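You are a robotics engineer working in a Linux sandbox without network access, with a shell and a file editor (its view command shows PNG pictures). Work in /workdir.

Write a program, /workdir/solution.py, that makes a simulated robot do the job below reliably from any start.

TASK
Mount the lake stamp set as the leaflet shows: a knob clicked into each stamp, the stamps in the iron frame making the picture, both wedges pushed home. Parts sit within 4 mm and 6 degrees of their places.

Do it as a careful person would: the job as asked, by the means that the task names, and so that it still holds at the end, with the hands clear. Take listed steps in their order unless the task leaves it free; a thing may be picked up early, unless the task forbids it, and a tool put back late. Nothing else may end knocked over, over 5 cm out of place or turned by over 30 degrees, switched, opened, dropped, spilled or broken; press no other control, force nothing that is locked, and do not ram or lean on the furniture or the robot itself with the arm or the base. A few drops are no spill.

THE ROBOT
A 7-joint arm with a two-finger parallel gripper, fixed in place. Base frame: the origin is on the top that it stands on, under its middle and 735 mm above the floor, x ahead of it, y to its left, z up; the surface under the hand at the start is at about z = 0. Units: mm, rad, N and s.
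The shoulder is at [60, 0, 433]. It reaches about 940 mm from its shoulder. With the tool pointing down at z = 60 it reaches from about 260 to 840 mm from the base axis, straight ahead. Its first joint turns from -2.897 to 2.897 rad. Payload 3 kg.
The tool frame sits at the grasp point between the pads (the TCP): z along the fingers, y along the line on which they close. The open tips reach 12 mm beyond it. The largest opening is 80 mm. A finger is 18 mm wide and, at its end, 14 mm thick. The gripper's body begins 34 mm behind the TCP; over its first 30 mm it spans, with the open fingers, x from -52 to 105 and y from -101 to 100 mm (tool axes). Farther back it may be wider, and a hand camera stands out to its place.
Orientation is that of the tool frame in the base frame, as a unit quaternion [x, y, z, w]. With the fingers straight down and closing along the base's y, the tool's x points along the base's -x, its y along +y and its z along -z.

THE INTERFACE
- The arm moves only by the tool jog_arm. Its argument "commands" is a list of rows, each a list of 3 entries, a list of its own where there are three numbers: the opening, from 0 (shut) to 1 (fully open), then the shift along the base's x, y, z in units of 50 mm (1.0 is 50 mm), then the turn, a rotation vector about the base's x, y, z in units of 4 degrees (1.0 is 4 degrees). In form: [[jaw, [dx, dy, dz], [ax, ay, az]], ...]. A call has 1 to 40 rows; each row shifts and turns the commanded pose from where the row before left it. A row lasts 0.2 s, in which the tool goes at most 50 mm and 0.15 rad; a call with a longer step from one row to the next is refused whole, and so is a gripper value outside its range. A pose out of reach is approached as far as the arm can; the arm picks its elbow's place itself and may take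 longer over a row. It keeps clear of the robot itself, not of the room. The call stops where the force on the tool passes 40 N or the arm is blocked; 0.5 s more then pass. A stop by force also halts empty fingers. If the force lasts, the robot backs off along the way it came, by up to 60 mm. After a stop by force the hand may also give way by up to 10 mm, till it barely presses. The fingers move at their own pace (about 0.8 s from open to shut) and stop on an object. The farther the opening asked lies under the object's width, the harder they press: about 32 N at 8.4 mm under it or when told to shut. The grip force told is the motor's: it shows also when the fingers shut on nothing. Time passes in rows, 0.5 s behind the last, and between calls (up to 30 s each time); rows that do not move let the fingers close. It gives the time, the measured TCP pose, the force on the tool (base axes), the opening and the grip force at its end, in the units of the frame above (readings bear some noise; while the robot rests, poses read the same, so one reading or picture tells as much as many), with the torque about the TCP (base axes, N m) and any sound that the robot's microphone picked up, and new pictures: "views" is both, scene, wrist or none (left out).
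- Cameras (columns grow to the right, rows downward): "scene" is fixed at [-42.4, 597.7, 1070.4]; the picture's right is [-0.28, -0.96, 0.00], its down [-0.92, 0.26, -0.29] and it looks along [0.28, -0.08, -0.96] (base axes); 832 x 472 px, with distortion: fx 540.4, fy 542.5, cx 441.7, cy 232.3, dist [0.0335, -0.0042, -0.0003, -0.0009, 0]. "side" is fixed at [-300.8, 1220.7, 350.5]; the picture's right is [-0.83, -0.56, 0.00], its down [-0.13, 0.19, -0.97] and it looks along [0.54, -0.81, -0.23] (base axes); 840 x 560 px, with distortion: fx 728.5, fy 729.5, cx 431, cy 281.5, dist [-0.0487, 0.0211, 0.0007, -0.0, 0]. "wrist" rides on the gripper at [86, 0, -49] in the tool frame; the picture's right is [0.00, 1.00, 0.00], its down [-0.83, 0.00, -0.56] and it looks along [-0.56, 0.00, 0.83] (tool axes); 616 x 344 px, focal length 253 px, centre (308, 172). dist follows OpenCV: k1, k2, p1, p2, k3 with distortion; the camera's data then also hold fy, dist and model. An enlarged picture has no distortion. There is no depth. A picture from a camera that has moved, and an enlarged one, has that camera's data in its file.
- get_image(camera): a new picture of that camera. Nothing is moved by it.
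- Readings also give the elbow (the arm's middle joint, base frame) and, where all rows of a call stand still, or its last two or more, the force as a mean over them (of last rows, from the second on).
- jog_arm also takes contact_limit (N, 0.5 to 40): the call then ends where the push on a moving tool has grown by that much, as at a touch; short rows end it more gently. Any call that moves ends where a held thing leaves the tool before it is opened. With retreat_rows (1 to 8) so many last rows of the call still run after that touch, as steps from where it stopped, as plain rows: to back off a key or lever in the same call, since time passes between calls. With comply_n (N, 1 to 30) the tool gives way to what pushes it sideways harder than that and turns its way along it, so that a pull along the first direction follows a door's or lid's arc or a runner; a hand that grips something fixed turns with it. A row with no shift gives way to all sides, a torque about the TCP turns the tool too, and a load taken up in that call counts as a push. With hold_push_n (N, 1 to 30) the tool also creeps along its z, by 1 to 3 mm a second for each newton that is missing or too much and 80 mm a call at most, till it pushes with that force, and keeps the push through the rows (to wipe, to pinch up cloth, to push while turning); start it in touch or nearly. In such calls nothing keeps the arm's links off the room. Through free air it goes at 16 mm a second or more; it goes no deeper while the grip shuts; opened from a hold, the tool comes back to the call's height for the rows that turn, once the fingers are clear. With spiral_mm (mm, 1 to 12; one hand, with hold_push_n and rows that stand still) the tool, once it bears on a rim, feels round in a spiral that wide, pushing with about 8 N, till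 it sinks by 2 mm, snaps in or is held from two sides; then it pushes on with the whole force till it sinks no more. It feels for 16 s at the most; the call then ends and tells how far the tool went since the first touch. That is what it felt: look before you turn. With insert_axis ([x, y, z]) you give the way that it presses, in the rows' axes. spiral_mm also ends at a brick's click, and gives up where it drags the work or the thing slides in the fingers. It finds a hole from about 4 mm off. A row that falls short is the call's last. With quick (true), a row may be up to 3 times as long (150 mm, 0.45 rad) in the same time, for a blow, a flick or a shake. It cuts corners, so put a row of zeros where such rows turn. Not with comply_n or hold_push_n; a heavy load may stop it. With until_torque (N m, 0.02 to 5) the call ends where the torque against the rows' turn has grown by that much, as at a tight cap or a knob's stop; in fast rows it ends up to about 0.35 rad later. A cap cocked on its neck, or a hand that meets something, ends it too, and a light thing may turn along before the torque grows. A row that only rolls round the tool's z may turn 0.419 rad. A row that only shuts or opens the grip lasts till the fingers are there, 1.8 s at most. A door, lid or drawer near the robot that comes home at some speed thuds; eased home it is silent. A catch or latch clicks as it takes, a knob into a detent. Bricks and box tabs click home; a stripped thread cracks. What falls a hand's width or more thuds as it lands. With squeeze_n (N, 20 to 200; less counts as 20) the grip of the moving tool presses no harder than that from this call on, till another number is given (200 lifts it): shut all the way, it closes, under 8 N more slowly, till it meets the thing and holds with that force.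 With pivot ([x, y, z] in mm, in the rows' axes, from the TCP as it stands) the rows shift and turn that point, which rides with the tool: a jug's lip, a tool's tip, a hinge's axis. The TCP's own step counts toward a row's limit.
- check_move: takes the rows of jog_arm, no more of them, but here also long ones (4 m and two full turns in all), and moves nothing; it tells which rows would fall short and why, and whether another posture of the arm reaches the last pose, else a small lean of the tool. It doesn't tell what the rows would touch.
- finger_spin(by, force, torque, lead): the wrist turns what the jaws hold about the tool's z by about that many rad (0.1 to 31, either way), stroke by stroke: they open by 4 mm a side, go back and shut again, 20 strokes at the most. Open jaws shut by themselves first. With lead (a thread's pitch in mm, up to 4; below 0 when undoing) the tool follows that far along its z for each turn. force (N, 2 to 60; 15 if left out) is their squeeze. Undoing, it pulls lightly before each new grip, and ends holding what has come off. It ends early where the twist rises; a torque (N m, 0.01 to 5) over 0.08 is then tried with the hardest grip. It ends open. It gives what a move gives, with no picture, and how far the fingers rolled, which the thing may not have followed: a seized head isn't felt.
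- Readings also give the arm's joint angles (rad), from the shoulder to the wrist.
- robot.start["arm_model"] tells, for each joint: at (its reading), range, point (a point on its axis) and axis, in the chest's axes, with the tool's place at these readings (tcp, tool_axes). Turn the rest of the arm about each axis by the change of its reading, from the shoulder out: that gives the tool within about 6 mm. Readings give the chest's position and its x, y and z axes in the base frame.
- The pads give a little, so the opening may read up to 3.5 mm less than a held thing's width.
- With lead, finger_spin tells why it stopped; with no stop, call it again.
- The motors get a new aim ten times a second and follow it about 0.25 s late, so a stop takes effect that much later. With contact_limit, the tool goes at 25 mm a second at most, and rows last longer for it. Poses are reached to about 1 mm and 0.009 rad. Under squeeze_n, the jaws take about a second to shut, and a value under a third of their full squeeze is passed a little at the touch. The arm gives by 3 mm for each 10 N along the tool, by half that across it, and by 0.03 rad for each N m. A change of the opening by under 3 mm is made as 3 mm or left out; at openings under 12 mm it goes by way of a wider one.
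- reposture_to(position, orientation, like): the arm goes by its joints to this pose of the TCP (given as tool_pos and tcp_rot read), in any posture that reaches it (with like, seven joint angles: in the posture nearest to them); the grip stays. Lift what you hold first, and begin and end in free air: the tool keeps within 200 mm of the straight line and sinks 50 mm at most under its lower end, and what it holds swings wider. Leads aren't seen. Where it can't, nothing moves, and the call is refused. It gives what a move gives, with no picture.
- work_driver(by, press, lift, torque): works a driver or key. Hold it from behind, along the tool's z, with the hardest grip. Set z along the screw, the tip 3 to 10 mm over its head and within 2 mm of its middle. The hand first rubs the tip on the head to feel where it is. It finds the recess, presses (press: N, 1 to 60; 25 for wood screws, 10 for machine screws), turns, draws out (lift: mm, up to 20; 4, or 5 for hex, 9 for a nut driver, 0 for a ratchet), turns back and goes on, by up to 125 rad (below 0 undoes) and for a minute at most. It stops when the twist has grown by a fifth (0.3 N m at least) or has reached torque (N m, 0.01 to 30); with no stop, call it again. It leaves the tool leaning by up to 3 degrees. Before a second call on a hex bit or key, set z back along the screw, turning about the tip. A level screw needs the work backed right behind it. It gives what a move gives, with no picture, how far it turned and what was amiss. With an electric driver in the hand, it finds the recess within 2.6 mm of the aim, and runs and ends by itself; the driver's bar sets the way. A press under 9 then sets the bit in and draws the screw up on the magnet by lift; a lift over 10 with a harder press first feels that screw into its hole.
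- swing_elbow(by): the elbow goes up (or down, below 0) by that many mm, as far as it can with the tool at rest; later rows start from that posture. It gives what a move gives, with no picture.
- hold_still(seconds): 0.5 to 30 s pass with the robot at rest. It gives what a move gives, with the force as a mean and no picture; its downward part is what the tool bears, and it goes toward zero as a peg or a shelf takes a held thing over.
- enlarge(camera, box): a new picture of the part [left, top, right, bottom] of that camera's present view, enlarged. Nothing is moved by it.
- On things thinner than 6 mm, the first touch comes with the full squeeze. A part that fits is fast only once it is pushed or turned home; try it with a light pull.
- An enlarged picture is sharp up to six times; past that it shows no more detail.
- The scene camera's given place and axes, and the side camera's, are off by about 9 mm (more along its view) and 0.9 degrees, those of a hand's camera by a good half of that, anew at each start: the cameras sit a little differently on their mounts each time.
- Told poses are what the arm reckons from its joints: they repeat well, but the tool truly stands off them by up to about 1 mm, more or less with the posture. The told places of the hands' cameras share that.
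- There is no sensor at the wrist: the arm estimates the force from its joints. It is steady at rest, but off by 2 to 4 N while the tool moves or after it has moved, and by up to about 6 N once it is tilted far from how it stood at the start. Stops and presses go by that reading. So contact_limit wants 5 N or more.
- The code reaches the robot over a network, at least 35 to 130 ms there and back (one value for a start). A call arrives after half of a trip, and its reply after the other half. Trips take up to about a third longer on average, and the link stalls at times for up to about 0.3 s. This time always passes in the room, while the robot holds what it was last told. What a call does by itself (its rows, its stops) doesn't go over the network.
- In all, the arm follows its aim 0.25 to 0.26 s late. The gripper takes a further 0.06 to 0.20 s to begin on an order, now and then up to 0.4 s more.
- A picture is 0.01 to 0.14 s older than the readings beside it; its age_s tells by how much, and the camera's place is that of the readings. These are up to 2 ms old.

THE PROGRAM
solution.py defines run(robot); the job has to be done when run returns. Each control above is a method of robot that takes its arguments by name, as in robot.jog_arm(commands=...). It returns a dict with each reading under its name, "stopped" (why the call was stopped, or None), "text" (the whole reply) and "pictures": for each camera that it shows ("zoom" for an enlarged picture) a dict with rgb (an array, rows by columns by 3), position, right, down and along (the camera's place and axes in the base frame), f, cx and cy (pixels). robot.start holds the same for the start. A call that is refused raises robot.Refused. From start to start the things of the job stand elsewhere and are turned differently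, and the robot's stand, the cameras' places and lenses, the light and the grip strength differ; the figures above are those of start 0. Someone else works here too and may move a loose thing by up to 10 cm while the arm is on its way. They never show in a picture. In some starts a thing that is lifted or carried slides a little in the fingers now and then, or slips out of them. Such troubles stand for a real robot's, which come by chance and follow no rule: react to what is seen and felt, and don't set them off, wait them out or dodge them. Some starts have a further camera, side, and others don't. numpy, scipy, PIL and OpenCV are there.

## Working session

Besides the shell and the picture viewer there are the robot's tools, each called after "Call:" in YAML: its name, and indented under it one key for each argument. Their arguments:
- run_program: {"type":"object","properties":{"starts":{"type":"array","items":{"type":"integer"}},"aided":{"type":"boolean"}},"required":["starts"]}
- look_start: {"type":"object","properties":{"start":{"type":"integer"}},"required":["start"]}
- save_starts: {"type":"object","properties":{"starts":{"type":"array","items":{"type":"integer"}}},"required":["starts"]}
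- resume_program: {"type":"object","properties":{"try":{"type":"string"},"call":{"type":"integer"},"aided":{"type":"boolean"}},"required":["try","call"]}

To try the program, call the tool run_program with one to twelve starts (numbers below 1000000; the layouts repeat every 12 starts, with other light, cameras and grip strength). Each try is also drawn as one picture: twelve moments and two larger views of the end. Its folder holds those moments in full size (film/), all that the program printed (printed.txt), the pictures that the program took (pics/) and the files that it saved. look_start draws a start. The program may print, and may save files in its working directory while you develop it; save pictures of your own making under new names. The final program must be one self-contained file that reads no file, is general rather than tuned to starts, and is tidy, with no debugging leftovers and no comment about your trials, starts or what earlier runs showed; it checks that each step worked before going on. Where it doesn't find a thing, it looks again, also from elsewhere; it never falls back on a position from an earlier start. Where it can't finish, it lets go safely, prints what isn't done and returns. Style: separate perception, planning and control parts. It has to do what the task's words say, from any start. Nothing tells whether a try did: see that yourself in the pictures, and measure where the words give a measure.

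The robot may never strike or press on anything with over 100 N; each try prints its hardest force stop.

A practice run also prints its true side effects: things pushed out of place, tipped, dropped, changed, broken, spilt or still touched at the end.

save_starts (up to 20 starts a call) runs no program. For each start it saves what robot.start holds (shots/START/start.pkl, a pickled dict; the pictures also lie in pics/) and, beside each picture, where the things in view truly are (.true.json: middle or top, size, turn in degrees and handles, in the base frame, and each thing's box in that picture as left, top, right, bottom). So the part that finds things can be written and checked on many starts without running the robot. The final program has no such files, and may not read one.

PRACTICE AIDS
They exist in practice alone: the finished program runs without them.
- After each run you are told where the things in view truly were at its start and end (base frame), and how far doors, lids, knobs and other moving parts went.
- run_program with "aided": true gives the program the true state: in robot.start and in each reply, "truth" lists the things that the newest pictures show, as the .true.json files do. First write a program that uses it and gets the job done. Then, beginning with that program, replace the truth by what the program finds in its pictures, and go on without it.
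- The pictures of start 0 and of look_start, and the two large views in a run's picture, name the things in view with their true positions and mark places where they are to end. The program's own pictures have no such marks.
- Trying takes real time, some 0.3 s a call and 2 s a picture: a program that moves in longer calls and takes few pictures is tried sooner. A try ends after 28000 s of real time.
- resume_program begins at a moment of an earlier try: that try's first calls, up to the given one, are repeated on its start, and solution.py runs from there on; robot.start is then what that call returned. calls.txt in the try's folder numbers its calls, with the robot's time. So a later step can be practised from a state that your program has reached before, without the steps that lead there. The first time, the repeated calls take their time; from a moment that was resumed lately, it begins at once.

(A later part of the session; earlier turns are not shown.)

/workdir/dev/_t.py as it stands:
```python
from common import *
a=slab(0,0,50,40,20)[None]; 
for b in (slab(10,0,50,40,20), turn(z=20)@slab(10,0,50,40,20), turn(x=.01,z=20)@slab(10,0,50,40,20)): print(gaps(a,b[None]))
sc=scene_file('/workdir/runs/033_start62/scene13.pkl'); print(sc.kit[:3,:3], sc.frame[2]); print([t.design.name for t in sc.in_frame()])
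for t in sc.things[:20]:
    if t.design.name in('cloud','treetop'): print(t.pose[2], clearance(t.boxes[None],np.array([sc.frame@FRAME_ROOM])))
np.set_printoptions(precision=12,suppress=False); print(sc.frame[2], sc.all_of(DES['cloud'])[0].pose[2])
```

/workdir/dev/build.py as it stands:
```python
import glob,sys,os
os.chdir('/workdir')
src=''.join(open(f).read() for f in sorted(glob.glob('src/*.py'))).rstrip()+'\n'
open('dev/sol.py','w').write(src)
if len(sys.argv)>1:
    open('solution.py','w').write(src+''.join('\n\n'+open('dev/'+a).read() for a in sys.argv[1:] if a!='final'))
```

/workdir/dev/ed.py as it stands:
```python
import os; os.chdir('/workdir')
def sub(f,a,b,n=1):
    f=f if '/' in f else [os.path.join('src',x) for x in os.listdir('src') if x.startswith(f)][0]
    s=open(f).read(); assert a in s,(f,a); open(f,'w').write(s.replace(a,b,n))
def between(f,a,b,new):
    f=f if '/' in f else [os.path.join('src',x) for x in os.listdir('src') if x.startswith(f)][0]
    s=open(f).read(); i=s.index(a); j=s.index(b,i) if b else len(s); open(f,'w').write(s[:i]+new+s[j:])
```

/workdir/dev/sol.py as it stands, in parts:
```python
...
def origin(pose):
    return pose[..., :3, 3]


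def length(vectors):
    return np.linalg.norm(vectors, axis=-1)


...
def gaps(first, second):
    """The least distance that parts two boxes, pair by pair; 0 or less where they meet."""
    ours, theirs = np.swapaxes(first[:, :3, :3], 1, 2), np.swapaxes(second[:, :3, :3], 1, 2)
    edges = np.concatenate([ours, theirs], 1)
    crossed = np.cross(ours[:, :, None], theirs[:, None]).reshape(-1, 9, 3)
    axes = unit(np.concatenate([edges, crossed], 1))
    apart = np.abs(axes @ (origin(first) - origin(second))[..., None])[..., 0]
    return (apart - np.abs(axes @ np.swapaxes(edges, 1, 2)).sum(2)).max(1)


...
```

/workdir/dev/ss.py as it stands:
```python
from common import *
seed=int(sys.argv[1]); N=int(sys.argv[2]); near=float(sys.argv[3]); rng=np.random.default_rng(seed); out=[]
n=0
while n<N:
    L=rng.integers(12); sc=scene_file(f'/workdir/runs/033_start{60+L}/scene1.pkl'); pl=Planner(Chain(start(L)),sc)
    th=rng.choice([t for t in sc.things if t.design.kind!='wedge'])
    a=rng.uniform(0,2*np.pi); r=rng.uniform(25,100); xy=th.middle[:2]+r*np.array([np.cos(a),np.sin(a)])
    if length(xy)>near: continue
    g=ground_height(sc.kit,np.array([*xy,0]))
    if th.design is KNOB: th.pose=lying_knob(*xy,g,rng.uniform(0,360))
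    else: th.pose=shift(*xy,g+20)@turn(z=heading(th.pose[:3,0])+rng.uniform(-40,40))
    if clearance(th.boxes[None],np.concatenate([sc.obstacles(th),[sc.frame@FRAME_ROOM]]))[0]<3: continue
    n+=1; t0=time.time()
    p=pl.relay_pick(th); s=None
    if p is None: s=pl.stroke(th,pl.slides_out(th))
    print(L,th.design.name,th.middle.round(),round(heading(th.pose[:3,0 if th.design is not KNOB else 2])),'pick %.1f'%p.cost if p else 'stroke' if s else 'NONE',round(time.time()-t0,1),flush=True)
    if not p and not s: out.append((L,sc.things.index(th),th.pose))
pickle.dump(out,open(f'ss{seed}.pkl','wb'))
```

```bash
cd /workdir/dev; cat > _e.py <<'E'
from ed import *
sub('00','''    """The least distance that parts two boxes, pair by pair; 0 or less where they meet."""''','''    """The least distance that parts two boxes, pair by pair; below 0 where they overlap."""''')
sub('00','''    apart = np.abs(axes @ (origin(first) - origin(second))[..., None])[..., 0]
    return (apart - np.abs(axes @ np.swapaxes(edges, 1, 2)).sum(2)).max(1)''','''    apart = np.abs(axes @ (origin(first) - origin(second))[..., None])[..., 0]
    spread = np.abs(axes @ np.swapaxes(edges, 1, 2)).sum(2)
    return np.where(length(axes) > 0.5, apart - spread, -np.inf).max(1)''')
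E
python3 _e.py; python3 build.py; python3 _t.py | head -3
(OMP_NUM_THREADS=1 python3 s2.py 0 > ss1.txt &) ; OMP_NUM_THREADS=1 python3 s2.py 1 > ss2.txt; sleep 30; cat ss1.txt ss2.txt
```

```text
[-20.]
[-20.]
[-20.]
1 shore [108. 228.] out 45: [ 33. 248.]/45 pick 8.5 7
9 bird [146. 194.] out 28: [161. 186.]/56 [191. 216.]/45 pick 6.3 10
11 bird [151.  -7.] out 32: NONE 3
3 shore [ 16. 188.] out 1: NONE 7
3 shore [ 68. 154.] out -29: NONE 8
7 bird [ 96. 133.] out -26: NONE 2
1 bird [137. 124.] out 18: NONE 8
8 ripple [174.  33.] out 51: [174.  16.]/45 [174.  33.]/30 [174.  16.]/30 [185.  57.]/30  25
2 bird [197.  11.] out 80: pick 12.0 0
7 bird [165. 171.] out 48: [204. 238.]/45 pick 2.5 2
0 shore [ 34. 256.] out 72: [ 14. 330.]/30 pick 1.0 4
2 bird [130. 107.] out 13: NONE 7
3 shore [  6. 183.] out 1: NONE 7
8 ripple [120. 108.] out -3: NONE 9
7 bird [ 98. 171.] out -23: NONE 5
9 bird [ 94. 184.] out -17: NONE 7
0 bird [116. 168.] out -6: NONE 2
9 bird [ 91. 167.] out -23: NONE 8
8 ripple [171.  49.] out 45: [171.   7.]/45 [171.  24.]/30 [171.   7.]/30 [171.  49.]/30  21
3 bird [177.  94.] out 60: [231.  40.]/56 pick 6.1 4
6 bird [164.  -2.] out 44: [164. -79.]/45 [ 164. -156.]/45 pick 6.0 17
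3 shore [ 13. 234.] out 51: [ -7. 308.]/45 pick 2.7 2
```

```bash
cd /workdir/dev; (OMP_NUM_THREADS=1 timeout 520 python3 ss.py 3 400 2000 > ss1.txt &) ; OMP_NUM_THREADS=1 timeout 520 python3 ss.py 4 400 2000 > ss2.txt; sleep 5; cat ss1.txt ss2.txt | grep -c pick; cat ss1.txt ss2.txt | grep -v pick
```

```text
335
8 ripple [158.  78.  11.] -110 stroke 8.7
8 ripple [165.   1.  11.] -150 stroke 3.0
5 cloud [782. 528.  10.] 118 NONE 161.9
8 ripple [128.  87.  11.] -126 NONE 9.0
2 knob [584.  92.   7.] 49 stroke 8.5
9 knob [464. 661.   8.] 45 stroke 18.0
1 knob [295. 825.   8.] 15 stroke 128.9
8 knob [927. 106.   8.] -59 NONE 58.9
7 bird [121. 109.  10.] 175 NONE 7.5
4 ripple [136. 210.  17.] 161 stroke 6.7
10 knob [ 533. -251.    8.] 140 stroke 11.3
```

```bash
cd /workdir; python3 dev/build.py hook.py j.py; df -h . | tail -1; du -sh runs
```

```text
/dev/vda        252G  8.4G   73G  11% /
6.8G	runs
```

Call:
run_program:
  starts: [62,72,73,74,75,76,77,78,79,80,81,82]
  aided: true

```text
start 62: the program ran to its end; ended at 1856 s after 1006 calls; force stops 0; side effects: none; picture: runs/034_start62/film.png
truly, at the start (base frame, mm): treetop stamp middle [333.0, 681.0, 15.0], turned 132.0 degrees; cloud stamp middle [244.0, 600.0, 16.0], turned 6.0 degrees; bird stamp middle [185.0, 50.0, 16.0], turned -180.0 degrees; trunk stamp middle [268.0, 145.0, 16.0], turned -126.0 degrees; hillside stamp middle [119.0, 484.0, 14.0], turned 52.0 degrees; peak stamp middle [339.0, 537.0, 16.0], turned 119.0 degrees; ripple stamp middle [270.0, 60.0, 16.0], turned -180.0 degrees; shore stamp middle [186.0, 200.0, 16.0], turned 174.0 degrees; bay stamp middle [261.0, 529.0, 16.0], turned 15.0 degrees; short wedge middle [433.0, 115.0, 39.0], turned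 -90.0 degrees; long wedge middle [183.0, 330.0, 39.0], turned -90.0 degrees; stamp knob middle [312.0, 612.0, 13.0], turned 45.0 degrees; stamp knob middle [456.0, 630.0, 13.0], turned 134.0 degrees; stamp knob middle [434.0, 302.0, 13.0], turned 45.0 degrees; stamp knob middle [455.0, 521.0, 13.0], turned 141.0 degrees; stamp knob middle [365.0, 603.0, 13.0], turned 136.0 degrees
truly, at the end (base frame, mm): treetop stamp middle [348.0, 383.0, 21.0], turned -90.0 degrees; cloud stamp middle [348.0, 329.0, 21.0], turned -91.0 degrees; bird stamp middle [347.0, 281.0, 21.0], turned -90.0 degrees; trunk stamp middle [307.0, 391.0, 21.0], turned -90.0 degrees; hillside stamp middle [306.0, 328.0, 21.0], turned -90.0 degrees; peak stamp middle [306.0, 274.0, 21.0], turned -90.0 degrees; ripple stamp middle [268.0, 393.0, 21.0], turned -90.0 degrees; shore stamp middle [267.0, 337.0, 21.0], turned -90.0 degrees; bay stamp middle [267.0, 278.0, 21.0], turned -90.0 degrees; short wedge middle [309.0, 250.0, 44.0], turned -180.0 degrees; long wedge middle [248.0, 331.0, 44.0], turned -90.0 degrees; stamp knob middle [348.0, 329.0, 42.0], turned 30.0 degrees; stamp knob middle [267.0, 337.0, 42.0], turned 62.0 degrees; stamp knob middle [307.0, 391.0, 42.0], turned -46.0 degrees; stamp knob middle [268.0, 393.0, 42.0], turned -165.0 degrees; stamp knob middle [347.0, 281.0, 42.0], turned -30.0 degrees
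622 ripple stamp: the ripple stamp is not where it was
1006 The stamp set is mounted.

start 72: the program ran to its end; ended at 1901 s after 1051 calls; force stops 0; side effects: none; picture: runs/034_start72/film.png
truly, at the start (base frame, mm): treetop stamp middle [364.0, 776.0, 15.0], turned 49.0 degrees; cloud stamp middle [166.0, 756.0, 16.0], turned -41.0 degrees; bird stamp middle [185.0, 150.0, 16.0], turned -180.0 degrees; trunk stamp middle [312.0, 258.0, 16.0], turned -32.0 degrees; hillside stamp middle [112.0, 424.0, 13.0], turned -103.0 degrees; peak stamp middle [264.0, 780.0, 14.0], turned -95.0 degrees; ripple stamp middle [270.0, 160.0, 16.0], turned -180.0 degrees; shore stamp middle [80.0, 325.0, 10.0], turned -97.0 degrees; bay stamp middle [274.0, 712.0, 16.0], turned -104.0 degrees; short wedge middle [433.0, 215.0, 39.0], turned -90.0 degrees; long wedge middle [183.0, 430.0, 39.0], turned -90.0 degrees; stamp knob middle [343.0, 606.0, 13.0], turned -81.0 degrees; stamp knob middle [411.0, 492.0, 13.0], turned 18.0 degrees; stamp knob middle [405.0, 645.0, 13.0], turned -1.0 degrees; stamp knob middle [446.0, 434.0, 13.0], turned -146.0 degrees; stamp knob middle [261.0, 646.0, 13.0], turned -157.0 degrees
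truly, at the end (base frame, mm): treetop stamp middle [350.0, 484.0, 21.0], turned -90.0 degrees; cloud stamp middle [349.0, 431.0, 21.0], turned -90.0 degrees; bird stamp middle [349.0, 383.0, 21.0], turned -89.0 degrees; trunk stamp middle [308.0, 491.0, 21.0], turned -90.0 degrees; hillside stamp middle [308.0, 428.0, 21.0], turned -89.0 degrees; peak stamp middle [308.0, 373.0, 21.0], turned -90.0 degrees; ripple stamp middle [268.0, 493.0, 21.0], turned -90.0 degrees; shore stamp middle [268.0, 436.0, 21.0], turned -90.0 degrees; bay stamp middle [270.0, 378.0, 21.0], turned -90.0 degrees; short wedge middle [309.0, 350.0, 44.0], turned 0.0 degrees; long wedge middle [248.0, 430.0, 44.0], turned -90.0 degrees; stamp knob middle [349.0, 383.0, 42.0], turned -179.0 degrees; stamp knob middle [268.0, 493.0, 42.0], turned 147.0 degrees; stamp knob middle [270.0, 378.0, 42.0], turned -165.0 degrees; stamp knob middle [308.0, 491.0, 42.0], turned -119.0 degrees; stamp knob middle [349.0, 431.0, 42.0], turned 165.0 degrees
1051 The stamp set is mounted.

start 73: the program ran to its end; ended at 3187 s after 1757 calls; force stops 0; side effects: none; picture: runs/034_start73/film.png
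truly, at the start (base frame, mm): treetop stamp middle [430.0, 483.0, 16.0], turned 144.0 degrees; cloud stamp middle [124.0, 682.0, 13.0], turned -172.0 degrees; bird stamp middle [185.0, 150.0, 16.0], turned 180.0 degrees; trunk stamp middle [296.0, 241.0, 16.0], turned 150.0 degrees; hillside stamp middle [137.0, 590.0, 16.0], turned -101.0 degrees; peak stamp middle [325.0, 654.0, 16.0], turned 78.0 degrees; ripple stamp middle [270.0, 160.0, 16.0], turned 180.0 degrees; shore stamp middle [144.0, 272.0, 16.0], turned 93.0 degrees; bay stamp middle [348.0, 573.0, 16.0], turned 29.0 degrees; short wedge middle [433.0, 215.0, 39.0], turned -90.0 degrees; long wedge middle [183.0, 430.0, 39.0], turned -90.0 degrees; stamp knob middle [395.0, 690.0, 13.0], turned -60.0 degrees; stamp knob middle [314.0, 704.0, 13.0], turned -146.0 degrees; stamp knob middle [276.0, 569.0, 13.0], turned 18.0 degrees; stamp knob middle [354.0, 771.0, 12.0], turned 3.0 degrees; stamp knob middle [403.0, 626.0, 13.0], turned 120.0 degrees
truly, at the end (base frame, mm): treetop stamp middle [350.0, 483.0, 21.0], turned -90.0 degrees; cloud stamp middle [350.0, 430.0, 21.0], turned -90.0 degrees; bird stamp middle [349.0, 383.0, 21.0], turned -90.0 degrees; trunk stamp middle [82.0, 516.0, 10.0], turned -107.0 degrees; hillside stamp middle [307.0, 425.0, 21.0], turned -90.0 degrees; peak stamp middle [306.0, 371.0, 21.0], turned -90.0 degrees; ripple stamp middle [270.0, 160.0, 16.0], turned 180.0 degrees; shore stamp middle [144.0, 272.0, 16.0], turned 93.0 degrees; bay stamp middle [348.0, 573.0, 16.0], turned 29.0 degrees; short wedge middle [433.0, 215.0, 39.0], turned -90.0 degrees; long wedge middle [183.0, 430.0, 39.0], turned -90.0 degrees; stamp knob middle [307.0, 617.0, 14.0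], turned -172.0 degrees; stamp knob middle [82.0, 516.0, 31.0], turned 179.0 degrees; stamp knob middle [350.0, 483.0, 42.0], turned 15.0 degrees; stamp knob middle [207.0, 566.0, 14.0], turned -160.0 degrees; stamp knob middle [403.0, 626.0, 13.0], turned 120.0 degrees
203 treetop stamp: the fingers have missed the treetop stamp
328 treetop knob: the part has slipped out of the fingers
584 trunk knob: the arm has stopped 5 mm short
629 trunk knob: something lies where the knob was to go
635 putting down: something lies where the knob was to go
641 putting down: something lies where the knob was to go
779 trunk knob: the trunk stamp is not where it was
820 trunk stamp: the fingers have missed the trunk stamp
888 trunk knob: the knob is not where it was
1116 trunk knob: the knob has not clicked into the trunk stamp
1195 trunk knob: something lies where the knob was to go
1499 trunk knob: the knob has not clicked into the trunk stamp
1547 trunk knob: the fingers have missed the knob
1670 trunk knob: the knob is not where it was
1742 trunk knob: something lies where the knob was to go
1749 putting down: something lies where the knob was to go
1757 Not done: trunk knob, hillside knob, peak knob, ripple stamp, shore st

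start 74: the program ran to its end; ended at 1937 s after 1009 calls; force stops 0; side effects: none; picture: runs/034_start74/film.png
truly, at the start (base frame, mm): treetop stamp middle [333.0, 681.0, 15.0], turned 132.0 degrees; cloud stamp middle [244.0, 600.0, 16.0], turned 6.0 degrees; bird stamp middle [185.0, 50.0, 16.0], turned -180.0 degrees; trunk stamp middle [268.0, 145.0, 16.0], turned -126.0 degrees; hillside stamp middle [119.0, 484.0, 14.0], turned 52.0 degrees; peak stamp middle [339.0, 537.0, 16.0], turned 119.0 degrees; ripple stamp middle [270.0, 60.0, 16.0], turned -180.0 degrees; shore stamp middle [186.0, 200.0, 16.0], turned 174.0 degrees; bay stamp middle [261.0, 529.0, 16.0], turned 15.0 degrees; short wedge middle [433.0, 115.0, 39.0], turned -90.0 degrees; long wedge middle [183.0, 330.0, 39.0], turned -90.0 degrees; stamp knob middle [312.0, 612.0, 13.0], turned 45.0 degrees; stamp knob middle [456.0, 630.0, 13.0], turned 134.0 degrees; stamp knob middle [434.0, 302.0, 13.0], turned 45.0 degrees; stamp knob middle [455.0, 521.0, 13.0], turned 141.0 degrees; stamp knob middle [365.0, 603.0, 13.0], turned 136.0 degrees
truly, at the end (base frame, mm): treetop stamp middle [350.0, 383.0, 21.0], turned -90.0 degrees; cloud stamp middle [350.0, 330.0, 21.0], turned -90.0 degrees; bird stamp middle [349.0, 282.0, 21.0], turned -90.0 degrees; trunk stamp middle [309.0, 390.0, 21.0], turned -90.0 degrees; hillside stamp middle [309.0, 329.0, 21.0], turned -90.0 degrees; peak stamp middle [309.0, 273.0, 21.0], turned -90.0 degrees; ripple stamp middle [271.0, 393.0, 21.0], turned -91.0 degrees; shore stamp middle [271.0, 338.0, 21.0], turned -90.0 degrees; bay stamp middle [270.0, 280.0, 21.0], turned -90.0 degrees; short wedge middle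 [312.0, 250.0, 44.0], turned -180.0 degrees; long wedge middle [251.0, 330.0, 44.0], turned -90.0 degrees; stamp knob middle [350.0, 330.0, 42.0], turned -75.0 degrees; stamp knob middle [271.0, 338.0, 42.0], turned -106.0 degrees; stamp knob middle [309.0, 390.0, 42.0], turned 29.0 degrees; stamp knob middle [271.0, 393.0, 42.0], turned 60.0 degrees; stamp knob middle [349.0, 282.0, 42.0], turned 30.0 degrees
1009 The stamp set is mounted.

start 75: the program ran to its end; ended at 1921 s after 1090 calls; force stops 0; side effects: none; picture: runs/034_start75/film.png
truly, at the start (base frame, mm): treetop stamp middle [294.0, 716.0, 16.0], turned -8.0 degrees; cloud stamp middle [174.0, 775.0, 15.0], turned -12.0 degrees; bird stamp middle [185.0, 150.0, 16.0], turned 180.0 degrees; trunk stamp middle [270.0, 260.0, 16.0], turned -82.0 degrees; hillside stamp middle [118.0, 453.0, 13.0], turned 83.0 degrees; peak stamp middle [265.0, 615.0, 16.0], turned -176.0 degrees; ripple stamp middle [270.0, 160.0, 16.0], turned 180.0 degrees; shore stamp middle [46.0, 247.0, 10.0], turned 73.0 degrees; bay stamp middle [435.0, 481.0, 16.0], turned -103.0 degrees; short wedge middle [433.0, 215.0, 39.0], turned -90.0 degrees; long wedge middle [183.0, 430.0, 39.0], turned -90.0 degrees; stamp knob middle [456.0, 581.0, 13.0], turned -47.0 degrees; stamp knob middle [361.0, 747.0, 13.0], turned 161.0 degrees; stamp knob middle [343.0, 548.0, 13.0], turned 10.0 degrees; stamp knob middle [401.0, 640.0, 13.0], turned -62.0 degrees; stamp knob middle [343.0, 595.0, 13.0], turned -168.0 degrees
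truly, at the end (base frame, mm): treetop stamp middle [350.0, 483.0, 21.0], turned -90.0 degrees; cloud stamp middle [348.0, 430.0, 21.0], turned -90.0 degrees; bird stamp middle [350.0, 383.0, 21.0], turned -90.0 degrees; trunk stamp middle [308.0, 489.0, 21.0], turned -90.0 degrees; hillside stamp middle [307.0, 429.0, 21.0], turned -90.0 degrees; peak stamp middle [307.0, 375.0, 21.0], turned -90.0 degrees; ripple stamp middle [269.0, 493.0, 21.0], turned -90.0 degrees; shore stamp middle [269.0, 437.0, 21.0], turned -90.0 degrees; bay stamp middle [269.0, 380.0, 21.0], turned -90.0 degrees; short wedge middle [310.0, 352.0, 44.0], turned -180.0 degrees; long wedge middle [249.0, 432.0, 44.0], turned -90.0 degrees; stamp knob middle [307.0, 375.0, 42.0], turned -165.0 degrees; stamp knob middle [350.0, 483.0, 42.0], turned 104.0 degrees; stamp knob middle [308.0, 489.0, 42.0], turned -58.0 degrees; stamp knob middle [269.0, 493.0, 42.0], turned -166.0 degrees; stamp knob middle [350.0, 383.0, 42.0], turned -165.0 degrees
1090 The stamp set is mounted.

start 76: the program ran to its end; ended at 2207 s after 1212 calls; force stops 0; side effects: none; picture: runs/034_start76/film.png
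truly, at the start (base frame, mm): treetop stamp middle [215.0, 755.0, 16.0], turned -90.0 degrees; cloud stamp middle [69.0, 761.0, 13.0], turned 123.0 degrees; bird stamp middle [152.0, 279.0, 16.0], turned -16.0 degrees; trunk stamp middle [389.0, 147.0, 16.0], turned -103.0 degrees; hillside stamp middle [155.0, 634.0, 16.0], turned -86.0 degrees; peak stamp middle [300.0, 691.0, 16.0], turned 12.0 degrees; ripple stamp middle [220.0, 210.0, 16.0], turned -180.0 degrees; shore stamp middle [71.0, 298.0, 14.0], turned -54.0 degrees; bay stamp middle [275.0, 791.0, 16.0], turned -71.0 degrees; short wedge middle [383.0, 265.0, 39.0], turned -90.0 degrees; long wedge middle [133.0, 480.0, 39.0], turned -90.0 degrees; stamp knob middle [236.0, 692.0, 13.0], turned -100.0 degrees; stamp knob middle [261.0, 597.0, 13.0], turned 18.0 degrees; stamp knob middle [346.0, 752.0, 13.0], turned -85.0 degrees; stamp knob middle [365.0, 532.0, 13.0], turned -68.0 degrees; stamp knob middle [351.0, 708.0, 13.0], turned -49.0 degrees
truly, at the end (base frame, mm): treetop stamp middle [298.0, 534.0, 21.0], turned -90.0 degrees; cloud stamp middle [299.0, 481.0, 21.0], turned -90.0 degrees; bird stamp middle [297.0, 433.0, 21.0], turned -90.0 degrees; trunk stamp middle [257.0, 540.0, 21.0], turned -90.0 degrees; hillside stamp middle [257.0, 479.0, 21.0], turned -90.0 degrees; peak stamp middle [257.0, 425.0, 21.0], turned -90.0 degrees; ripple stamp middle [219.0, 544.0, 21.0], turned -90.0 degrees; shore stamp middle [219.0, 486.0, 21.0], turned -90.0 degrees; bay stamp middle [219.0, 428.0, 21.0], turned -90.0 degrees; short wedge middle [259.0, 400.0, 44.0], turned 180.0 degrees; long wedge middle [199.0, 481.0, 44.0], turned -90.0 degrees; stamp knob middle [299.0, 481.0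, 42.0], turned -120.0 degrees; stamp knob middle [257.0, 540.0, 42.0], turned 154.0 degrees; stamp knob middle [219.0, 428.0, 42.0], turned -165.0 degrees; stamp knob middle [297.0, 433.0, 42.0], turned -165.0 degrees; stamp knob middle [219.0, 486.0, 42.0], turned 160.0 degrees
268 treetop knob: the part has slipped out of the fingers
425 trunk stamp: the part has slipped out of the fingers
473 hillside stamp: the part has slipped out of the fingers
499 hillside stamp: the part has slipped out of the fingers
527 hillside stamp: the part has slipped out of the fingers
598 peak stamp: the part has slipped out of the fingers
630 peak stamp: the fingers have missed the peak stamp
1212 The stamp set is mounted.

start 77: the program ran to its end; ended at 1819 s after 979 calls; force stops 0; side effects: none; picture: runs/034_start77/film.png
truly, at the start (base frame, mm): treetop stamp middle [686.0, 311.0, 16.0], turned -135.0 degrees; cloud stamp middle [736.0, 486.0, 10.0], turned 138.0 degrees; bird stamp middle [345.0, -10.0, 16.0], turned -163.0 degrees; trunk stamp middle [369.0, -267.0, 13.0], turned -44.0 degrees; hillside stamp middle [574.0, 262.0, 16.0], turned -128.0 degrees; peak stamp middle [697.0, 138.0, 16.0], turned 121.0 degrees; ripple stamp middle [304.0, -78.0, 16.0], turned 135.0 degrees; shore stamp middle [291.0, 87.0, 16.0], turned -31.0 degrees; bay stamp middle [775.0, 288.0, 16.0], turned -172.0 degrees; short wedge middle [458.0, -154.0, 39.0], turned -135.0 degrees; long wedge middle [433.0, 175.0, 39.0], turned -135.0 degrees; stamp knob middle [650.0, 177.0, 13.0], turned -96.0 degrees; stamp knob middle [723.0, 76.0, 13.0], turned 90.0 degrees; stamp knob middle [614.0, 33.0, 13.0], turned -155.0 degrees; stamp knob middle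 [640.0, 76.0, 13.0], turned -164.0 degrees; stamp knob middle [560.0, -40.0, 13.0], turned 74.0 degrees
truly, at the end (base frame, mm): treetop stamp middle [588.0, 96.0, 21.0], turned -135.0 degrees; cloud stamp middle [551.0, 58.0, 21.0], turned -135.0 degrees; bird stamp middle [517.0, 23.0, 21.0], turned -135.0 degrees; trunk stamp middle [564.0, 130.0, 21.0], turned -135.0 degrees; hillside stamp middle [521.0, 87.0, 21.0], turned -135.0 degrees; peak stamp middle [482.0, 47.0, 21.0], turned -135.0 degrees; ripple stamp middle [538.0, 158.0, 21.0], turned -135.0 degrees; shore stamp middle [499.0, 119.0, 21.0], turned -135.0 degrees; bay stamp middle [458.0, 78.0, 21.0], turned -135.0 degrees; short wedge middle [468.0, 28.0, 44.0], turned 135.0 degrees; long wedge middle [480.0, 129.0, 44.0], turned -135.0 degrees; stamp knob middle [551.0, 58.0, 42.0], turned -75.0 degrees; stamp knob middle [499.0, 119.0, 42.0], turned 14.0 degrees; stamp knob middle [588.0, 96.0, 42.0], turned -135.0 degrees; stamp knob middle [564.0, 130.0, 42.0], turned 42.0 degrees; stamp knob middle [517.0, 23.0, 42.0], turned 135.0 degrees
979 The stamp set is mounted.

start 78: the program ran to its end; ended at 1961 s after 1048 calls; force stops 0; side effects: none; picture: runs/034_start78/film.png
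truly, at the start (base frame, mm): treetop stamp middle [743.0, 341.0, 16.0], turned -134.0 degrees; cloud stamp middle [586.0, 356.0, 16.0], turned -64.0 degrees; bird stamp middle [237.0, -25.0, 16.0], turned 135.0 degrees; trunk stamp middle [413.0, -35.0, 16.0], turned 45.0 degrees; hillside stamp middle [349.0, 233.0, 10.0], turned -62.0 degrees; peak stamp middle [778.0, 286.0, 16.0], turned 125.0 degrees; ripple stamp middle [304.0, -78.0, 16.0], turned 135.0 degrees; shore stamp middle [296.0, 57.0, 16.0], turned 172.0 degrees; bay stamp middle [660.0, 184.0, 16.0], turned 151.0 degrees; short wedge middle [458.0, -154.0, 39.0], turned -135.0 degrees; long wedge middle [433.0, 175.0, 39.0], turned -135.0 degrees; stamp knob middle [644.0, 265.0, 13.0], turned 151.0 degrees; stamp knob middle [728.0, 232.0, 13.0], turned -141.0 degrees; stamp knob middle [628.0, 60.0, 13.0], turned 164.0 degrees; stamp knob middle [520.0, -56.0, 13.0], turned -5.0 degrees; stamp knob middle [606.0, -19.0, 13.0], turned -66.0 degrees
truly, at the end (base frame, mm): treetop stamp middle [588.0, 94.0, 21.0], turned -135.0 degrees; cloud stamp middle [550.0, 58.0, 21.0], turned -135.0 degrees; bird stamp middle [516.0, 23.0, 21.0], turned -135.0 degrees; trunk stamp middle [565.0, 128.0, 21.0], turned -135.0 degrees; hillside stamp middle [521.0, 86.0, 21.0], turned -134.0 degrees; peak stamp middle [482.0, 46.0, 21.0], turned -136.0 degrees; ripple stamp middle [540.0, 158.0, 21.0], turned -135.0 degrees; shore stamp middle [499.0, 119.0, 21.0], turned -135.0 degrees; bay stamp middle [458.0, 78.0, 21.0], turned -135.0 degrees; short wedge middle [467.0, 29.0, 44.0], turned 134.0 degrees; long wedge middle [480.0, 129.0, 44.0], turned -135.0 degrees; stamp knob middle [516.0,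 23.0, 42.0], turned 180.0 degrees; stamp knob middle [588.0, 94.0, 42.0], turned -165.0 degrees; stamp knob middle [550.0, 58.0, 42.0], turned -121.0 degrees; stamp knob middle [482.0, 46.0, 42.0], turned -121.0 degrees; stamp knob middle [458.0, 78.0, 42.0], turned -175.0 degrees
220 treetop stamp: the part has slipped out of the fingers
516 peak stamp: the part has slipped out of the fingers
917 bay knob: the part has slipped out of the fingers
1048 The stamp set is mounted.

start 79: the program ran to its end; ended at 1923 s after 1101 calls; force stops 0; side effects: none; picture: runs/034_start79/film.png
truly, at the start (base frame, mm): treetop stamp middle [265.0, 705.0, 16.0], turned -90.0 degrees; cloud stamp middle [24.0, 724.0, 10.0], turned -156.0 degrees; bird stamp middle [185.0, 150.0, 16.0], turned -180.0 degrees; trunk stamp middle [296.0, 290.0, 16.0], turned -170.0 degrees; hillside stamp middle [52.0, 535.0, 10.0], turned -139.0 degrees; peak stamp middle [336.0, 679.0, 16.0], turned -109.0 degrees; ripple stamp middle [270.0, 160.0, 16.0], turned -180.0 degrees; shore stamp middle [161.0, 294.0, 16.0], turned 29.0 degrees; bay stamp middle [434.0, 499.0, 16.0], turned -97.0 degrees; short wedge middle [433.0, 215.0, 39.0], turned -90.0 degrees; long wedge middle [183.0, 430.0, 39.0], turned -90.0 degrees; stamp knob middle [267.0, 596.0, 13.0], turned -83.0 degrees; stamp knob middle [400.0, 582.0, 13.0], turned -80.0 degrees; stamp knob middle [398.0, 549.0, 14.0], turned 8.0 degrees; stamp knob middle [308.0, 574.0, 13.0], turned -107.0 degrees; stamp knob middle [343.0, 777.0, 11.0], turned 128.0 degrees
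truly, at the end (base frame, mm): treetop stamp middle [349.0, 484.0, 21.0], turned -90.0 degrees; cloud stamp middle [349.0, 431.0, 21.0], turned -90.0 degrees; bird stamp middle [349.0, 384.0, 21.0], turned -90.0 degrees; trunk stamp middle [306.0, 491.0, 21.0], turned -90.0 degrees; hillside stamp middle [309.0, 430.0, 21.0], turned -90.0 degrees; peak stamp middle [307.0, 374.0, 21.0], turned -90.0 degrees; ripple stamp middle [268.0, 493.0, 21.0], turned -90.0 degrees; shore stamp middle [268.0, 436.0, 21.0], turned -90.0 degrees; bay stamp middle [268.0, 379.0, 21.0], turned -90.0 degrees; short wedge middle [309.0, 351.0, 44.0], turned 1.0 degrees; long wedge middle [248.0, 432.0, 44.0], turned -90.0 degrees; stamp knob middle [349.0, 431.0, 42.0], turned 15.0 degrees; stamp knob middle [268.0, 379.0, 42.0], turned -59.0 degrees; stamp knob middle [307.0, 374.0, 42.0], turned -44.0 degrees; stamp knob middle [349.0, 484.0, 42.0], turned -89.0 degrees; stamp knob middle [349.0, 384.0, 42.0], turned -48.0 degrees
687 ripple stamp: the fingers have missed the ripple stamp
1101 The stamp set is mounted.

start 80: the program ran to its end; ended at 3364 s after 1632 calls; force stops 0; side effects: none; picture: runs/034_start80/film.png
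truly, at the start (base frame, mm): treetop stamp middle [646.0, 253.0, 16.0], turned -18.0 degrees; cloud stamp middle [533.0, 432.0, 10.0], turned -24.0 degrees; bird stamp middle [237.0, -25.0, 16.0], turned 135.0 degrees; trunk stamp middle [375.0, -7.0, 16.0], turned -127.0 degrees; hillside stamp middle [346.0, 267.0, 10.0], turned 176.0 degrees; peak stamp middle [808.0, 275.0, 16.0], turned 38.0 degrees; ripple stamp middle [198.0, 85.0, 10.0], turned -129.0 degrees; shore stamp middle [334.0, 63.0, 16.0], turned -86.0 degrees; bay stamp middle [740.0, 259.0, 16.0], turned -124.0 degrees; short wedge middle [458.0, -154.0, 39.0], turned -135.0 degrees; long wedge middle [433.0, 175.0, 39.0], turned -135.0 degrees; stamp knob middle [705.0, 177.0, 13.0], turned 71.0 degrees; stamp knob middle [662.0, 166.0, 13.0], turned 9.0 degrees; stamp knob middle [534.0, -39.0, 13.0], turned -39.0 degrees; stamp knob middle [580.0, 203.0, 13.0], turned -56.0 degrees; stamp knob middle [850.0, 112.0, 8.0], turned 132.0 degrees
truly, at the end (base frame, mm): treetop stamp middle [589.0, 95.0, 21.0], turned -135.0 degrees; cloud stamp middle [552.0, 58.0, 21.0], turned -135.0 degrees; bird stamp middle [519.0, 24.0, 21.0], turned -135.0 degrees; trunk stamp middle [564.0, 130.0, 21.0], turned -135.0 degrees; hillside stamp middle [520.0, 86.0, 21.0], turned -135.0 degrees; peak stamp middle [482.0, 47.0, 21.0], turned -135.0 degrees; ripple stamp middle [538.0, 158.0, 21.0], turned -135.0 degrees; shore stamp middle [416.0, 115.0, 22.0], turned -147.0 degrees; bay stamp middle [740.0, 259.0, 16.0], turned -124.0 degrees; short wedge middle [458.0, -154.0, 39.0], turned -135.0 degrees; long wedge middle [434.0, 174.0, 39.0], turned -135.0 degrees; stamp knob middle [552.0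, 58.0, 42.0], turned 136.0 degrees; stamp knob middle [519.0, 24.0, 42.0], turned 44.0 degrees; stamp knob middle [534.0, -39.0, 13.0], turned -39.0 degrees; stamp knob middle [589.0, 95.0, 42.0], turned 45.0 degrees; stamp knob middle [850.0, 112.0, 8.0], turned 132.0 degrees
436 hillside stamp: the part has slipped out of the fingers
464 hillside stamp: the part has slipped out of the fingers
513 peak stamp: the part has slipped out of the fingers
789 shore stamp: the part has slipped out of the fingers
817 shore stamp: the shore stamp is not where it was
845 shore stamp: the shore stamp is not where it was
862 shore stamp: the shore stamp is not where it was
1144 shore stamp: no shore stamp is in sight
1175 shore stamp: the shore stamp is not where it was
1483 shore stamp: no shore stamp is in sight
1522 shore stamp: the shore stamp is not where it was
1539 shore stamp: the shore stamp is not where it was
1567 shore stamp: the shore stamp is not where it was
1584 shore stamp: the shore stamp is not where it was
1632 shore stamp: the shore stamp is not where it was

start 81: the program ran to its end; ended at 1755 s after 963 calls; force stops 0; side effects: none; picture: runs/034_start81/film.png
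truly, at the start (base frame, mm): treetop stamp middle [215.0, 705.0, 16.0], turned -90.0 degrees; cloud stamp middle [98.0, 735.0, 16.0], turned 87.0 degrees; bird stamp middle [116.0, 232.0, 16.0], turned 4.0 degrees; trunk stamp middle [220.0, 260.0, 16.0], turned -82.0 degrees; hillside stamp middle [38.0, 507.0, 10.0], turned -32.0 degrees; peak stamp middle [331.0, 702.0, 16.0], turned -175.0 degrees; ripple stamp middle [220.0, 160.0, 16.0], turned -180.0 degrees; shore stamp middle [77.0, 323.0, 14.0], turned -74.0 degrees; bay stamp middle [298.0, 611.0, 16.0], turned -38.0 degrees; short wedge middle [383.0, 215.0, 39.0], turned -90.0 degrees; long wedge middle [133.0, 430.0, 39.0], turned -90.0 degrees; stamp knob middle [218.0, 558.0, 13.0], turned -114.0 degrees; stamp knob middle [317.0, 789.0, 8.0], turned 85.0 degrees; stamp knob middle [352.0, 386.0, 13.0], turned -110.0 degrees; stamp knob middle [375.0, 504.0, 13.0], turned -5.0 degrees; stamp knob middle [423.0, 668.0, 11.0], turned -32.0 degrees
truly, at the end (base frame, mm): treetop stamp middle [299.0, 483.0, 21.0], turned -90.0 degrees; cloud stamp middle [299.0, 430.0, 21.0], turned -90.0 degrees; bird stamp middle [299.0, 382.0, 21.0], turned -91.0 degrees; trunk stamp middle [258.0, 491.0, 21.0], turned -90.0 degrees; hillside stamp middle [258.0, 430.0, 21.0], turned -90.0 degrees; peak stamp middle [256.0, 374.0, 21.0], turned -90.0 degrees; ripple stamp middle [219.0, 494.0, 21.0], turned -90.0 degrees; shore stamp middle [219.0, 437.0, 21.0], turned -90.0 degrees; bay stamp middle [218.0, 379.0, 21.0], turned -90.0 degrees; short wedge middle [258.0, 350.0, 44.0], turned 180.0 degrees; long wedge middle [198.0, 432.0, 44.0], turned -91.0 degrees; stamp knob middle [258.0, 491.0, 42.0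], turned 45.0 degrees; stamp knob middle [218.0, 379.0, 42.0], turned -107.0 degrees; stamp knob middle [299.0, 430.0, 42.0], turned -166.0 degrees; stamp knob middle [219.0, 437.0, 42.0], turned -46.0 degrees; stamp knob middle [256.0, 374.0, 42.0], turned -42.0 degrees
963 The stamp set is mounted.

start 82: the program ran to its end; ended at 1848 s after 1020 calls; force stops 0; side effects: none; picture: runs/034_start82/film.png
truly, at the start (base frame, mm): treetop stamp middle [760.0, 300.0, 16.0], turned -62.0 degrees; cloud stamp middle [656.0, 442.0, 15.0], turned 146.0 degrees; bird stamp middle [237.0, -25.0, 16.0], turned 135.0 degrees; trunk stamp middle [373.0, -23.0, 16.0], turned 72.0 degrees; hillside stamp middle [368.0, 204.0, 14.0], turned -177.0 degrees; peak stamp middle [647.0, 33.0, 16.0], turned 48.0 degrees; ripple stamp middle [304.0, -78.0, 16.0], turned 135.0 degrees; shore stamp middle [258.0, 179.0, 10.0], turned 98.0 degrees; bay stamp middle [624.0, 197.0, 16.0], turned 102.0 degrees; short wedge middle [458.0, -154.0, 39.0], turned -135.0 degrees; long wedge middle [433.0, 175.0, 39.0], turned -135.0 degrees; stamp knob middle [615.0, -6.0, 13.0], turned -50.0 degrees; stamp knob middle [729.0, 177.0, 13.0], turned 95.0 degrees; stamp knob middle [687.0, 207.0, 13.0], turned -168.0 degrees; stamp knob middle [663.0, 130.0, 13.0], turned 41.0 degrees; stamp knob middle [670.0, 290.0, 13.0], turned 95.0 degrees
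truly, at the end (base frame, mm): treetop stamp middle [588.0, 96.0, 21.0], turned -135.0 degrees; cloud stamp middle [550.0, 59.0, 21.0], turned -135.0 degrees; bird stamp middle [518.0, 25.0, 21.0], turned -135.0 degrees; trunk stamp middle [563.0, 130.0, 21.0], turned -135.0 degrees; hillside stamp middle [521.0, 87.0, 21.0], turned -135.0 degrees; peak stamp middle [482.0, 48.0, 21.0], turned -135.0 degrees; ripple stamp middle [539.0, 159.0, 21.0], turned -135.0 degrees; shore stamp middle [499.0, 120.0, 21.0], turned -135.0 degrees; bay stamp middle [459.0, 79.0, 21.0], turned -135.0 degrees; short wedge middle [468.0, 30.0, 44.0], turned 135.0 degrees; long wedge middle [478.0, 129.0, 44.0], turned -135.0 degrees; stamp knob middle [539.0, 159.0, 42.0], turned 47.0 degrees; stamp knob middle [521.0, 87.0, 42.0], turned -15.0 degrees; stamp knob middle [588.0, 96.0, 42.0], turned 150.0 degrees; stamp knob middle [482.0, 48.0, 42.0], turned 136.0 degrees; stamp knob middle [550.0, 59.0, 42.0], turned 165.0 degrees
694 shore stamp: the shore stamp is not where it was
1020 The stamp set is mounted.
```

```bash
cd /workdir; grep -v "   fit " runs/034_start73/notes.txt | awk '$1>=530 && $1<=900' | cut -c1-170
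```

```text
 531  961.8 feel  
 533  967.2    feel -> 0.9 f [-0.6  0.5  0.5] w 36.8
 542  979.5   accept True peak m0.91 at [57.7  1.9 21. ] tilt 0 err [-0.4  1.   1.1] tt 0
 542  979.5 ===== trunk knob
 542  979.5 scene 18
 542  979.5 review_frame
 549  991.3   follow (array([0.3, 0.1, 0. ]), np.float64(-0.12))
 549  991.3 scene 19
 549  991.3 grip knob cost 1.3 open 31.0 tilt 15
 553 1002.4 feel  
 555 1007.6    feel -> 1.3 f [-0.3 -0.7  0.7] w 31.1
 556 1009.0   hold w 15.6 of 17.0
 557 1010.6 stand
 559 1015.1 feel  
 561 1020.0   ! jog_arm stopped in row 10: the force on the tool changed b heard None f [-1.2, -1.0, 0.3] w 15.6 at [-216.5  118.    52.3]
 561 1020.0    feel -> 9.2 f [-1.2 -1.   0.3] w 15.6
 562 1021.1 feel  
 564 1025.2    feel -> 0.9 f [-0.6 -0.8  0.2] w 15.6
 566 1028.0 grip knob cost 0.8 open 31.0 tilt 0
 570 1033.4 feel  
 572 1038.3    feel -> 0.3 f [-0.5 -1.2  0.3] w 30.6
 573 1039.5   hold w 15.9 of 17.0
 574 1041.1 click_knob trunk
 577 1044.0 feel  
 579 1049.8    feel -> 4.5 f [-1.2 -2.7 10.2] w 15.6
 579 1049.8 press 
 581 1051.7   ! jog_arm None heard snap f [-2.5, -5.5, 15.7] w 15.6 at [-60.2   1.4  59.8]
 582 1052.8    press -> True z 59.9 f [-1.5 -3.9 11.2]
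 584 1056.4   SETBACK in click_knob the arm has stopped 5 mm short
 584 1056.4 PRINT trunk knob: the arm has stopped 5 mm short
 584 1056.4 ===== trunk knob
 590 1064.0   accept True knob m0.74 at [-60.6  -0.6  39.1] tilt 4 err [-2.5  1.4 -1.8] tt 0
 590 1064.0 scene 20
 590 1064.0 review_frame
 597 1075.0   follow (array([-0.3,  0.1,  0. ]), np.float64(-0.03))
 597 1075.0 scene 21
 597 1075.0 nudge? knob
 597 1075.0 relay knob
 597 1075.0 grip knob cost 0.8 open 31.0 tilt 4
 601 1080.3 feel  
 603 1085.4    feel -> 0.3 f [0.5 0.  1.2] w 30.6
 604 1086.8   hold w 15.9 of 17.0
 605 1088.4 lay_down
 607 1092.4 feel  
 609 1096.0   ! jog_arm stopped in row 4: the force on the tool changed by heard None f [-0.4, -0.6, -0.3] w 15.9 at [-181.1 -131.8   53.2]
 609 1096.0    feel -> 24.0 f [-0.4 -0.6 -0.3] w 15.9
 617 1107.0   accept True knob m0.63 at [-156.3 -112.6   50.6] tilt 176 err [-2.2  0.4 14.7] tt 0
 617 1107.0 ===== trunk knob
 617 1107.0 scene 22
 617 1107.0 relay knob
 617 1107.0 grip knob cost 2.6 open 31.0 tilt 45
 621 1123.8 feel  
 623 1128.9    feel -> 0.4 f [ 0.2 -0.2 -0.2] w 30.8
 624 1130.2   hold w 15.9 of 17.0
 625 1131.8 lay_down
 627 1136.5 feel  
 628 1138.6   ! jog_arm stopped in row 7: the force on the tool changed by heard None f [-0.5, -0.2, 2.1] w 15.9 at [-177.6 -125.1   51.1]
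 628 1138.6    feel -> 30.7 f [-0.5 -0.2  2.1] w 15.9
 629 1139.8   SETBACK in lay_down something lies where the knob was to go
 629 1139.8   SETBACK in relay something lies where the knob was to go
 629 1139.8 PRINT trunk knob: something lies where the knob was to go
 629 1139.8 ===== trunk knob
 631 1141.8 ===== putting down
 631 1141.8 lay_down
 633 1148.3 feel  
 634 1150.5   ! jog_arm stopped in row 7: the force on the tool changed by heard None f [-1.5, -0.8, 0.0] w 15.9 at [-177.7 -113.4   50.3]
 634 1150.5    feel -> 29.9 f [-1.5 -0.8  0. ] w 15.9
 635 1151.7   SETBACK in lay_down something lies where the knob was to go
 635 1151.7 PRINT putting down: something lies where the knob was to go
 636 1152.7 ===== putting down
 636 1152.7 lay_down
 638 1158.5 feel  
 640 1161.8   ! jog_arm stopped in row 4: the force on the tool changed by heard None f [0.0, -0.5, -0.7] w 15.9 at [-203.7  -75.9   48.1]
 640 1161.8    feel -> 27.7 f [ 0.  -0.5 -0.7] w 15.9
 641 1163.0   SETBACK in lay_down something lies where the knob was to go
 641 1163.0 PRINT putting down: something lies where the knob was to go
 642 1164.0 ===== putting down
 642 1164.0 feel 
 643 1169.0   ! jog_arm stopped in row 22: the force on the tool changed b heard None f [0.7, -0.5, -0.2] w 15.6 at [-202.1  -77.6   29.3]
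 643 1169.0    feel -> 30.4 f [ 0.7 -0.5 -0.2] w 15.6
 645 1171.7 search
 645 1171.7 overview  
 655 1188.1   accept True knob m0.69 at [-202.3  -86.4   27.2] tilt 88 err [-1.9  0.3 -0.7] tt 90
 655 1188.1 scene 23
 655 1188.1 review_frame
 662 1197.7   follow (array([-0.2, -0.2,  0. ]), np.float64(-0.01))
 668 1206.4   accept False trunk m0.24 at [-58.8   4.   21. ] tilt 0 err [ 109.1 -143.5   -6.9] tt 90
 668 1206.4 search
 668 1206.4 overview  
 672 1211.7 overview  
 676 1222.0 overview  
 680 1231.6 overview  
 684 1240.3 overview  
 688 1246.0 overview  
 692 1252.7 overview  
 696 1258.0 overview  
 706 1280.7   accept False trunk m0.48 at [-200.2 -131.1   54. ] tilt 92 err [-25.6  -1.7  26.1] tt 90
 706 1280.7 overview  
 710 1289.3 overview  
 714 1297.7 overview  
 718 1306.7 overview  
 722 1316.0 overview  
 726 1323.8 overview  
 730 1333.3 overview  
 734 1343.6 overview  
 739 1358.1 overview  
 743 1370.9 overview  
 748 1385.9 overview  
 752 1393.5 overview  
 756 1403.0 overview  
 760 1413.7 overview  
 764 1422.8 overview  
 775 1446.5   accept True trunk m0.59 at [-198.  -113.    58.8] tilt 88 err [-7.5 -3.9 30.9] tt 90
 775 1446.5 scene 24
 775 1446.5 relay trunk
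 775 1446.5 grip trunk cost 6.1 open 59.0 tilt 36
 779 1455.0   SETBACK in grip the trunk stamp is not where it was
 779 1455.0   SETBACK in relay the trunk stamp is not where it was
 779 1455.0 PRINT trunk knob: the trunk stamp is not where it was
 779 1455.0 ===== trunk stamp
 785 1459.9   accept False trunk m0.13 at [-199.6 -105.5   30.5] tilt 90 err [ 0.  -2.4  2.6] tt 90
 785 1459.9 search
 785 1459.9 overview  
 789 1465.4 overview  
 793 1478.0 overview  
 803 1494.4   accept True trunk m0.68 at [-202.1 -106.3   26.5] tilt 90 err [-0.8  0.1 -1.4] tt 90
 803 1494.4 scene 25
 803 1494.4 review_frame
 810 1504.8   follow (array([-0.2,  0.3,  0. ]), np.float64(-0.0))
 810 1504.8 scene 26
 810 1504.8 relay trunk
 810 1504.8 grip trunk cost 6.5 open 59.0 tilt 56
 815 1519.2 feel  
 817 1524.2    feel -> 0.5 f [1.3 1.1 1.3] w 59.1
 820 1529.1   SETBACK in grip the fingers have missed the trunk stamp
 820 1529.1   SETBACK in relay the fingers have missed the trunk stamp
 820 1529.1 PRINT trunk stamp: the fingers have missed the trunk stamp
 820 1529.1 ===== trunk stamp
 827 1541.8   accept True trunk m0.96 at [-202.7 -106.2   28.5] tilt 90 err [-0.7  0.7  0.6] tt 90
 827 1541.8 scene 27
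 827 1541.8 review_frame
 834 1556.6   follow (array([0.1, 0.1, 0. ]), np.float64(-0.11))
 834 1556.6 scene 28
 834 1556.6 relay trunk
 834 1556.6 grip trunk cost 6.5 open 63.0 tilt 36
 838 1565.9 feel  
 840 1571.3    feel -> 0.3 f [-0.1  0.4  1.3] w 62.8
 841 1572.7   hold w 49.0 of 49.0
 842 1574.3 lay_down
 844 1579.8 feel  
 846 1585.0    feel -> 1.1 f [-0.2  0.8  0. ] w 49.0
 854 1596.5   accept True trunk m0.80 at [ -87.2 -219.9   10. ] tilt 0 err [-0.7  0.6  1.1] tt 0
 854 1596.5 ===== trunk stamp
 854 1596.5 scene 29
 854 1596.5 grip trunk cost 0.8 open 63.0 tilt 0
 858 1606.2 feel  
 860 1611.8    feel -> 0.9 f [-0.8  0.5  0.6] w 62.8
 861 1613.2   hold w 49.0 of 49.0
 862 1614.8 set_stamp 
 865 1618.9 feel  
 867 1624.2    feel -> 0.2 f [-0.8 -0.2 -0.9] w 48.5
 876 1634.2   accept True trunk m0.82 at [-59.3   0.8  21. ] tilt 0 err [-1.1  1.   1.1] tt 0
 876 1634.2 ===== trunk knob
 876 1634.2 scene 30
 876 1634.2 review_frame
 883 1644.9   follow (array([-0.1, -0.2,  0. ]), np.float64(-0.03))
 883 1644.9 scene 31
 883 1644.9 grip knob cost 1.8 open 31.0 tilt 50
 888 1663.8   SETBACK in grip the knob is not where it was
 888 1663.8 PRINT trunk knob: the knob is not where it was
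 888 1663.8 ===== trunk knob
 894 1674.6   accept False knob m0.00 at [-202.3  -86.4   13.4] tilt 81
 894 1674.6 search
 894 1674.6 overview  
```

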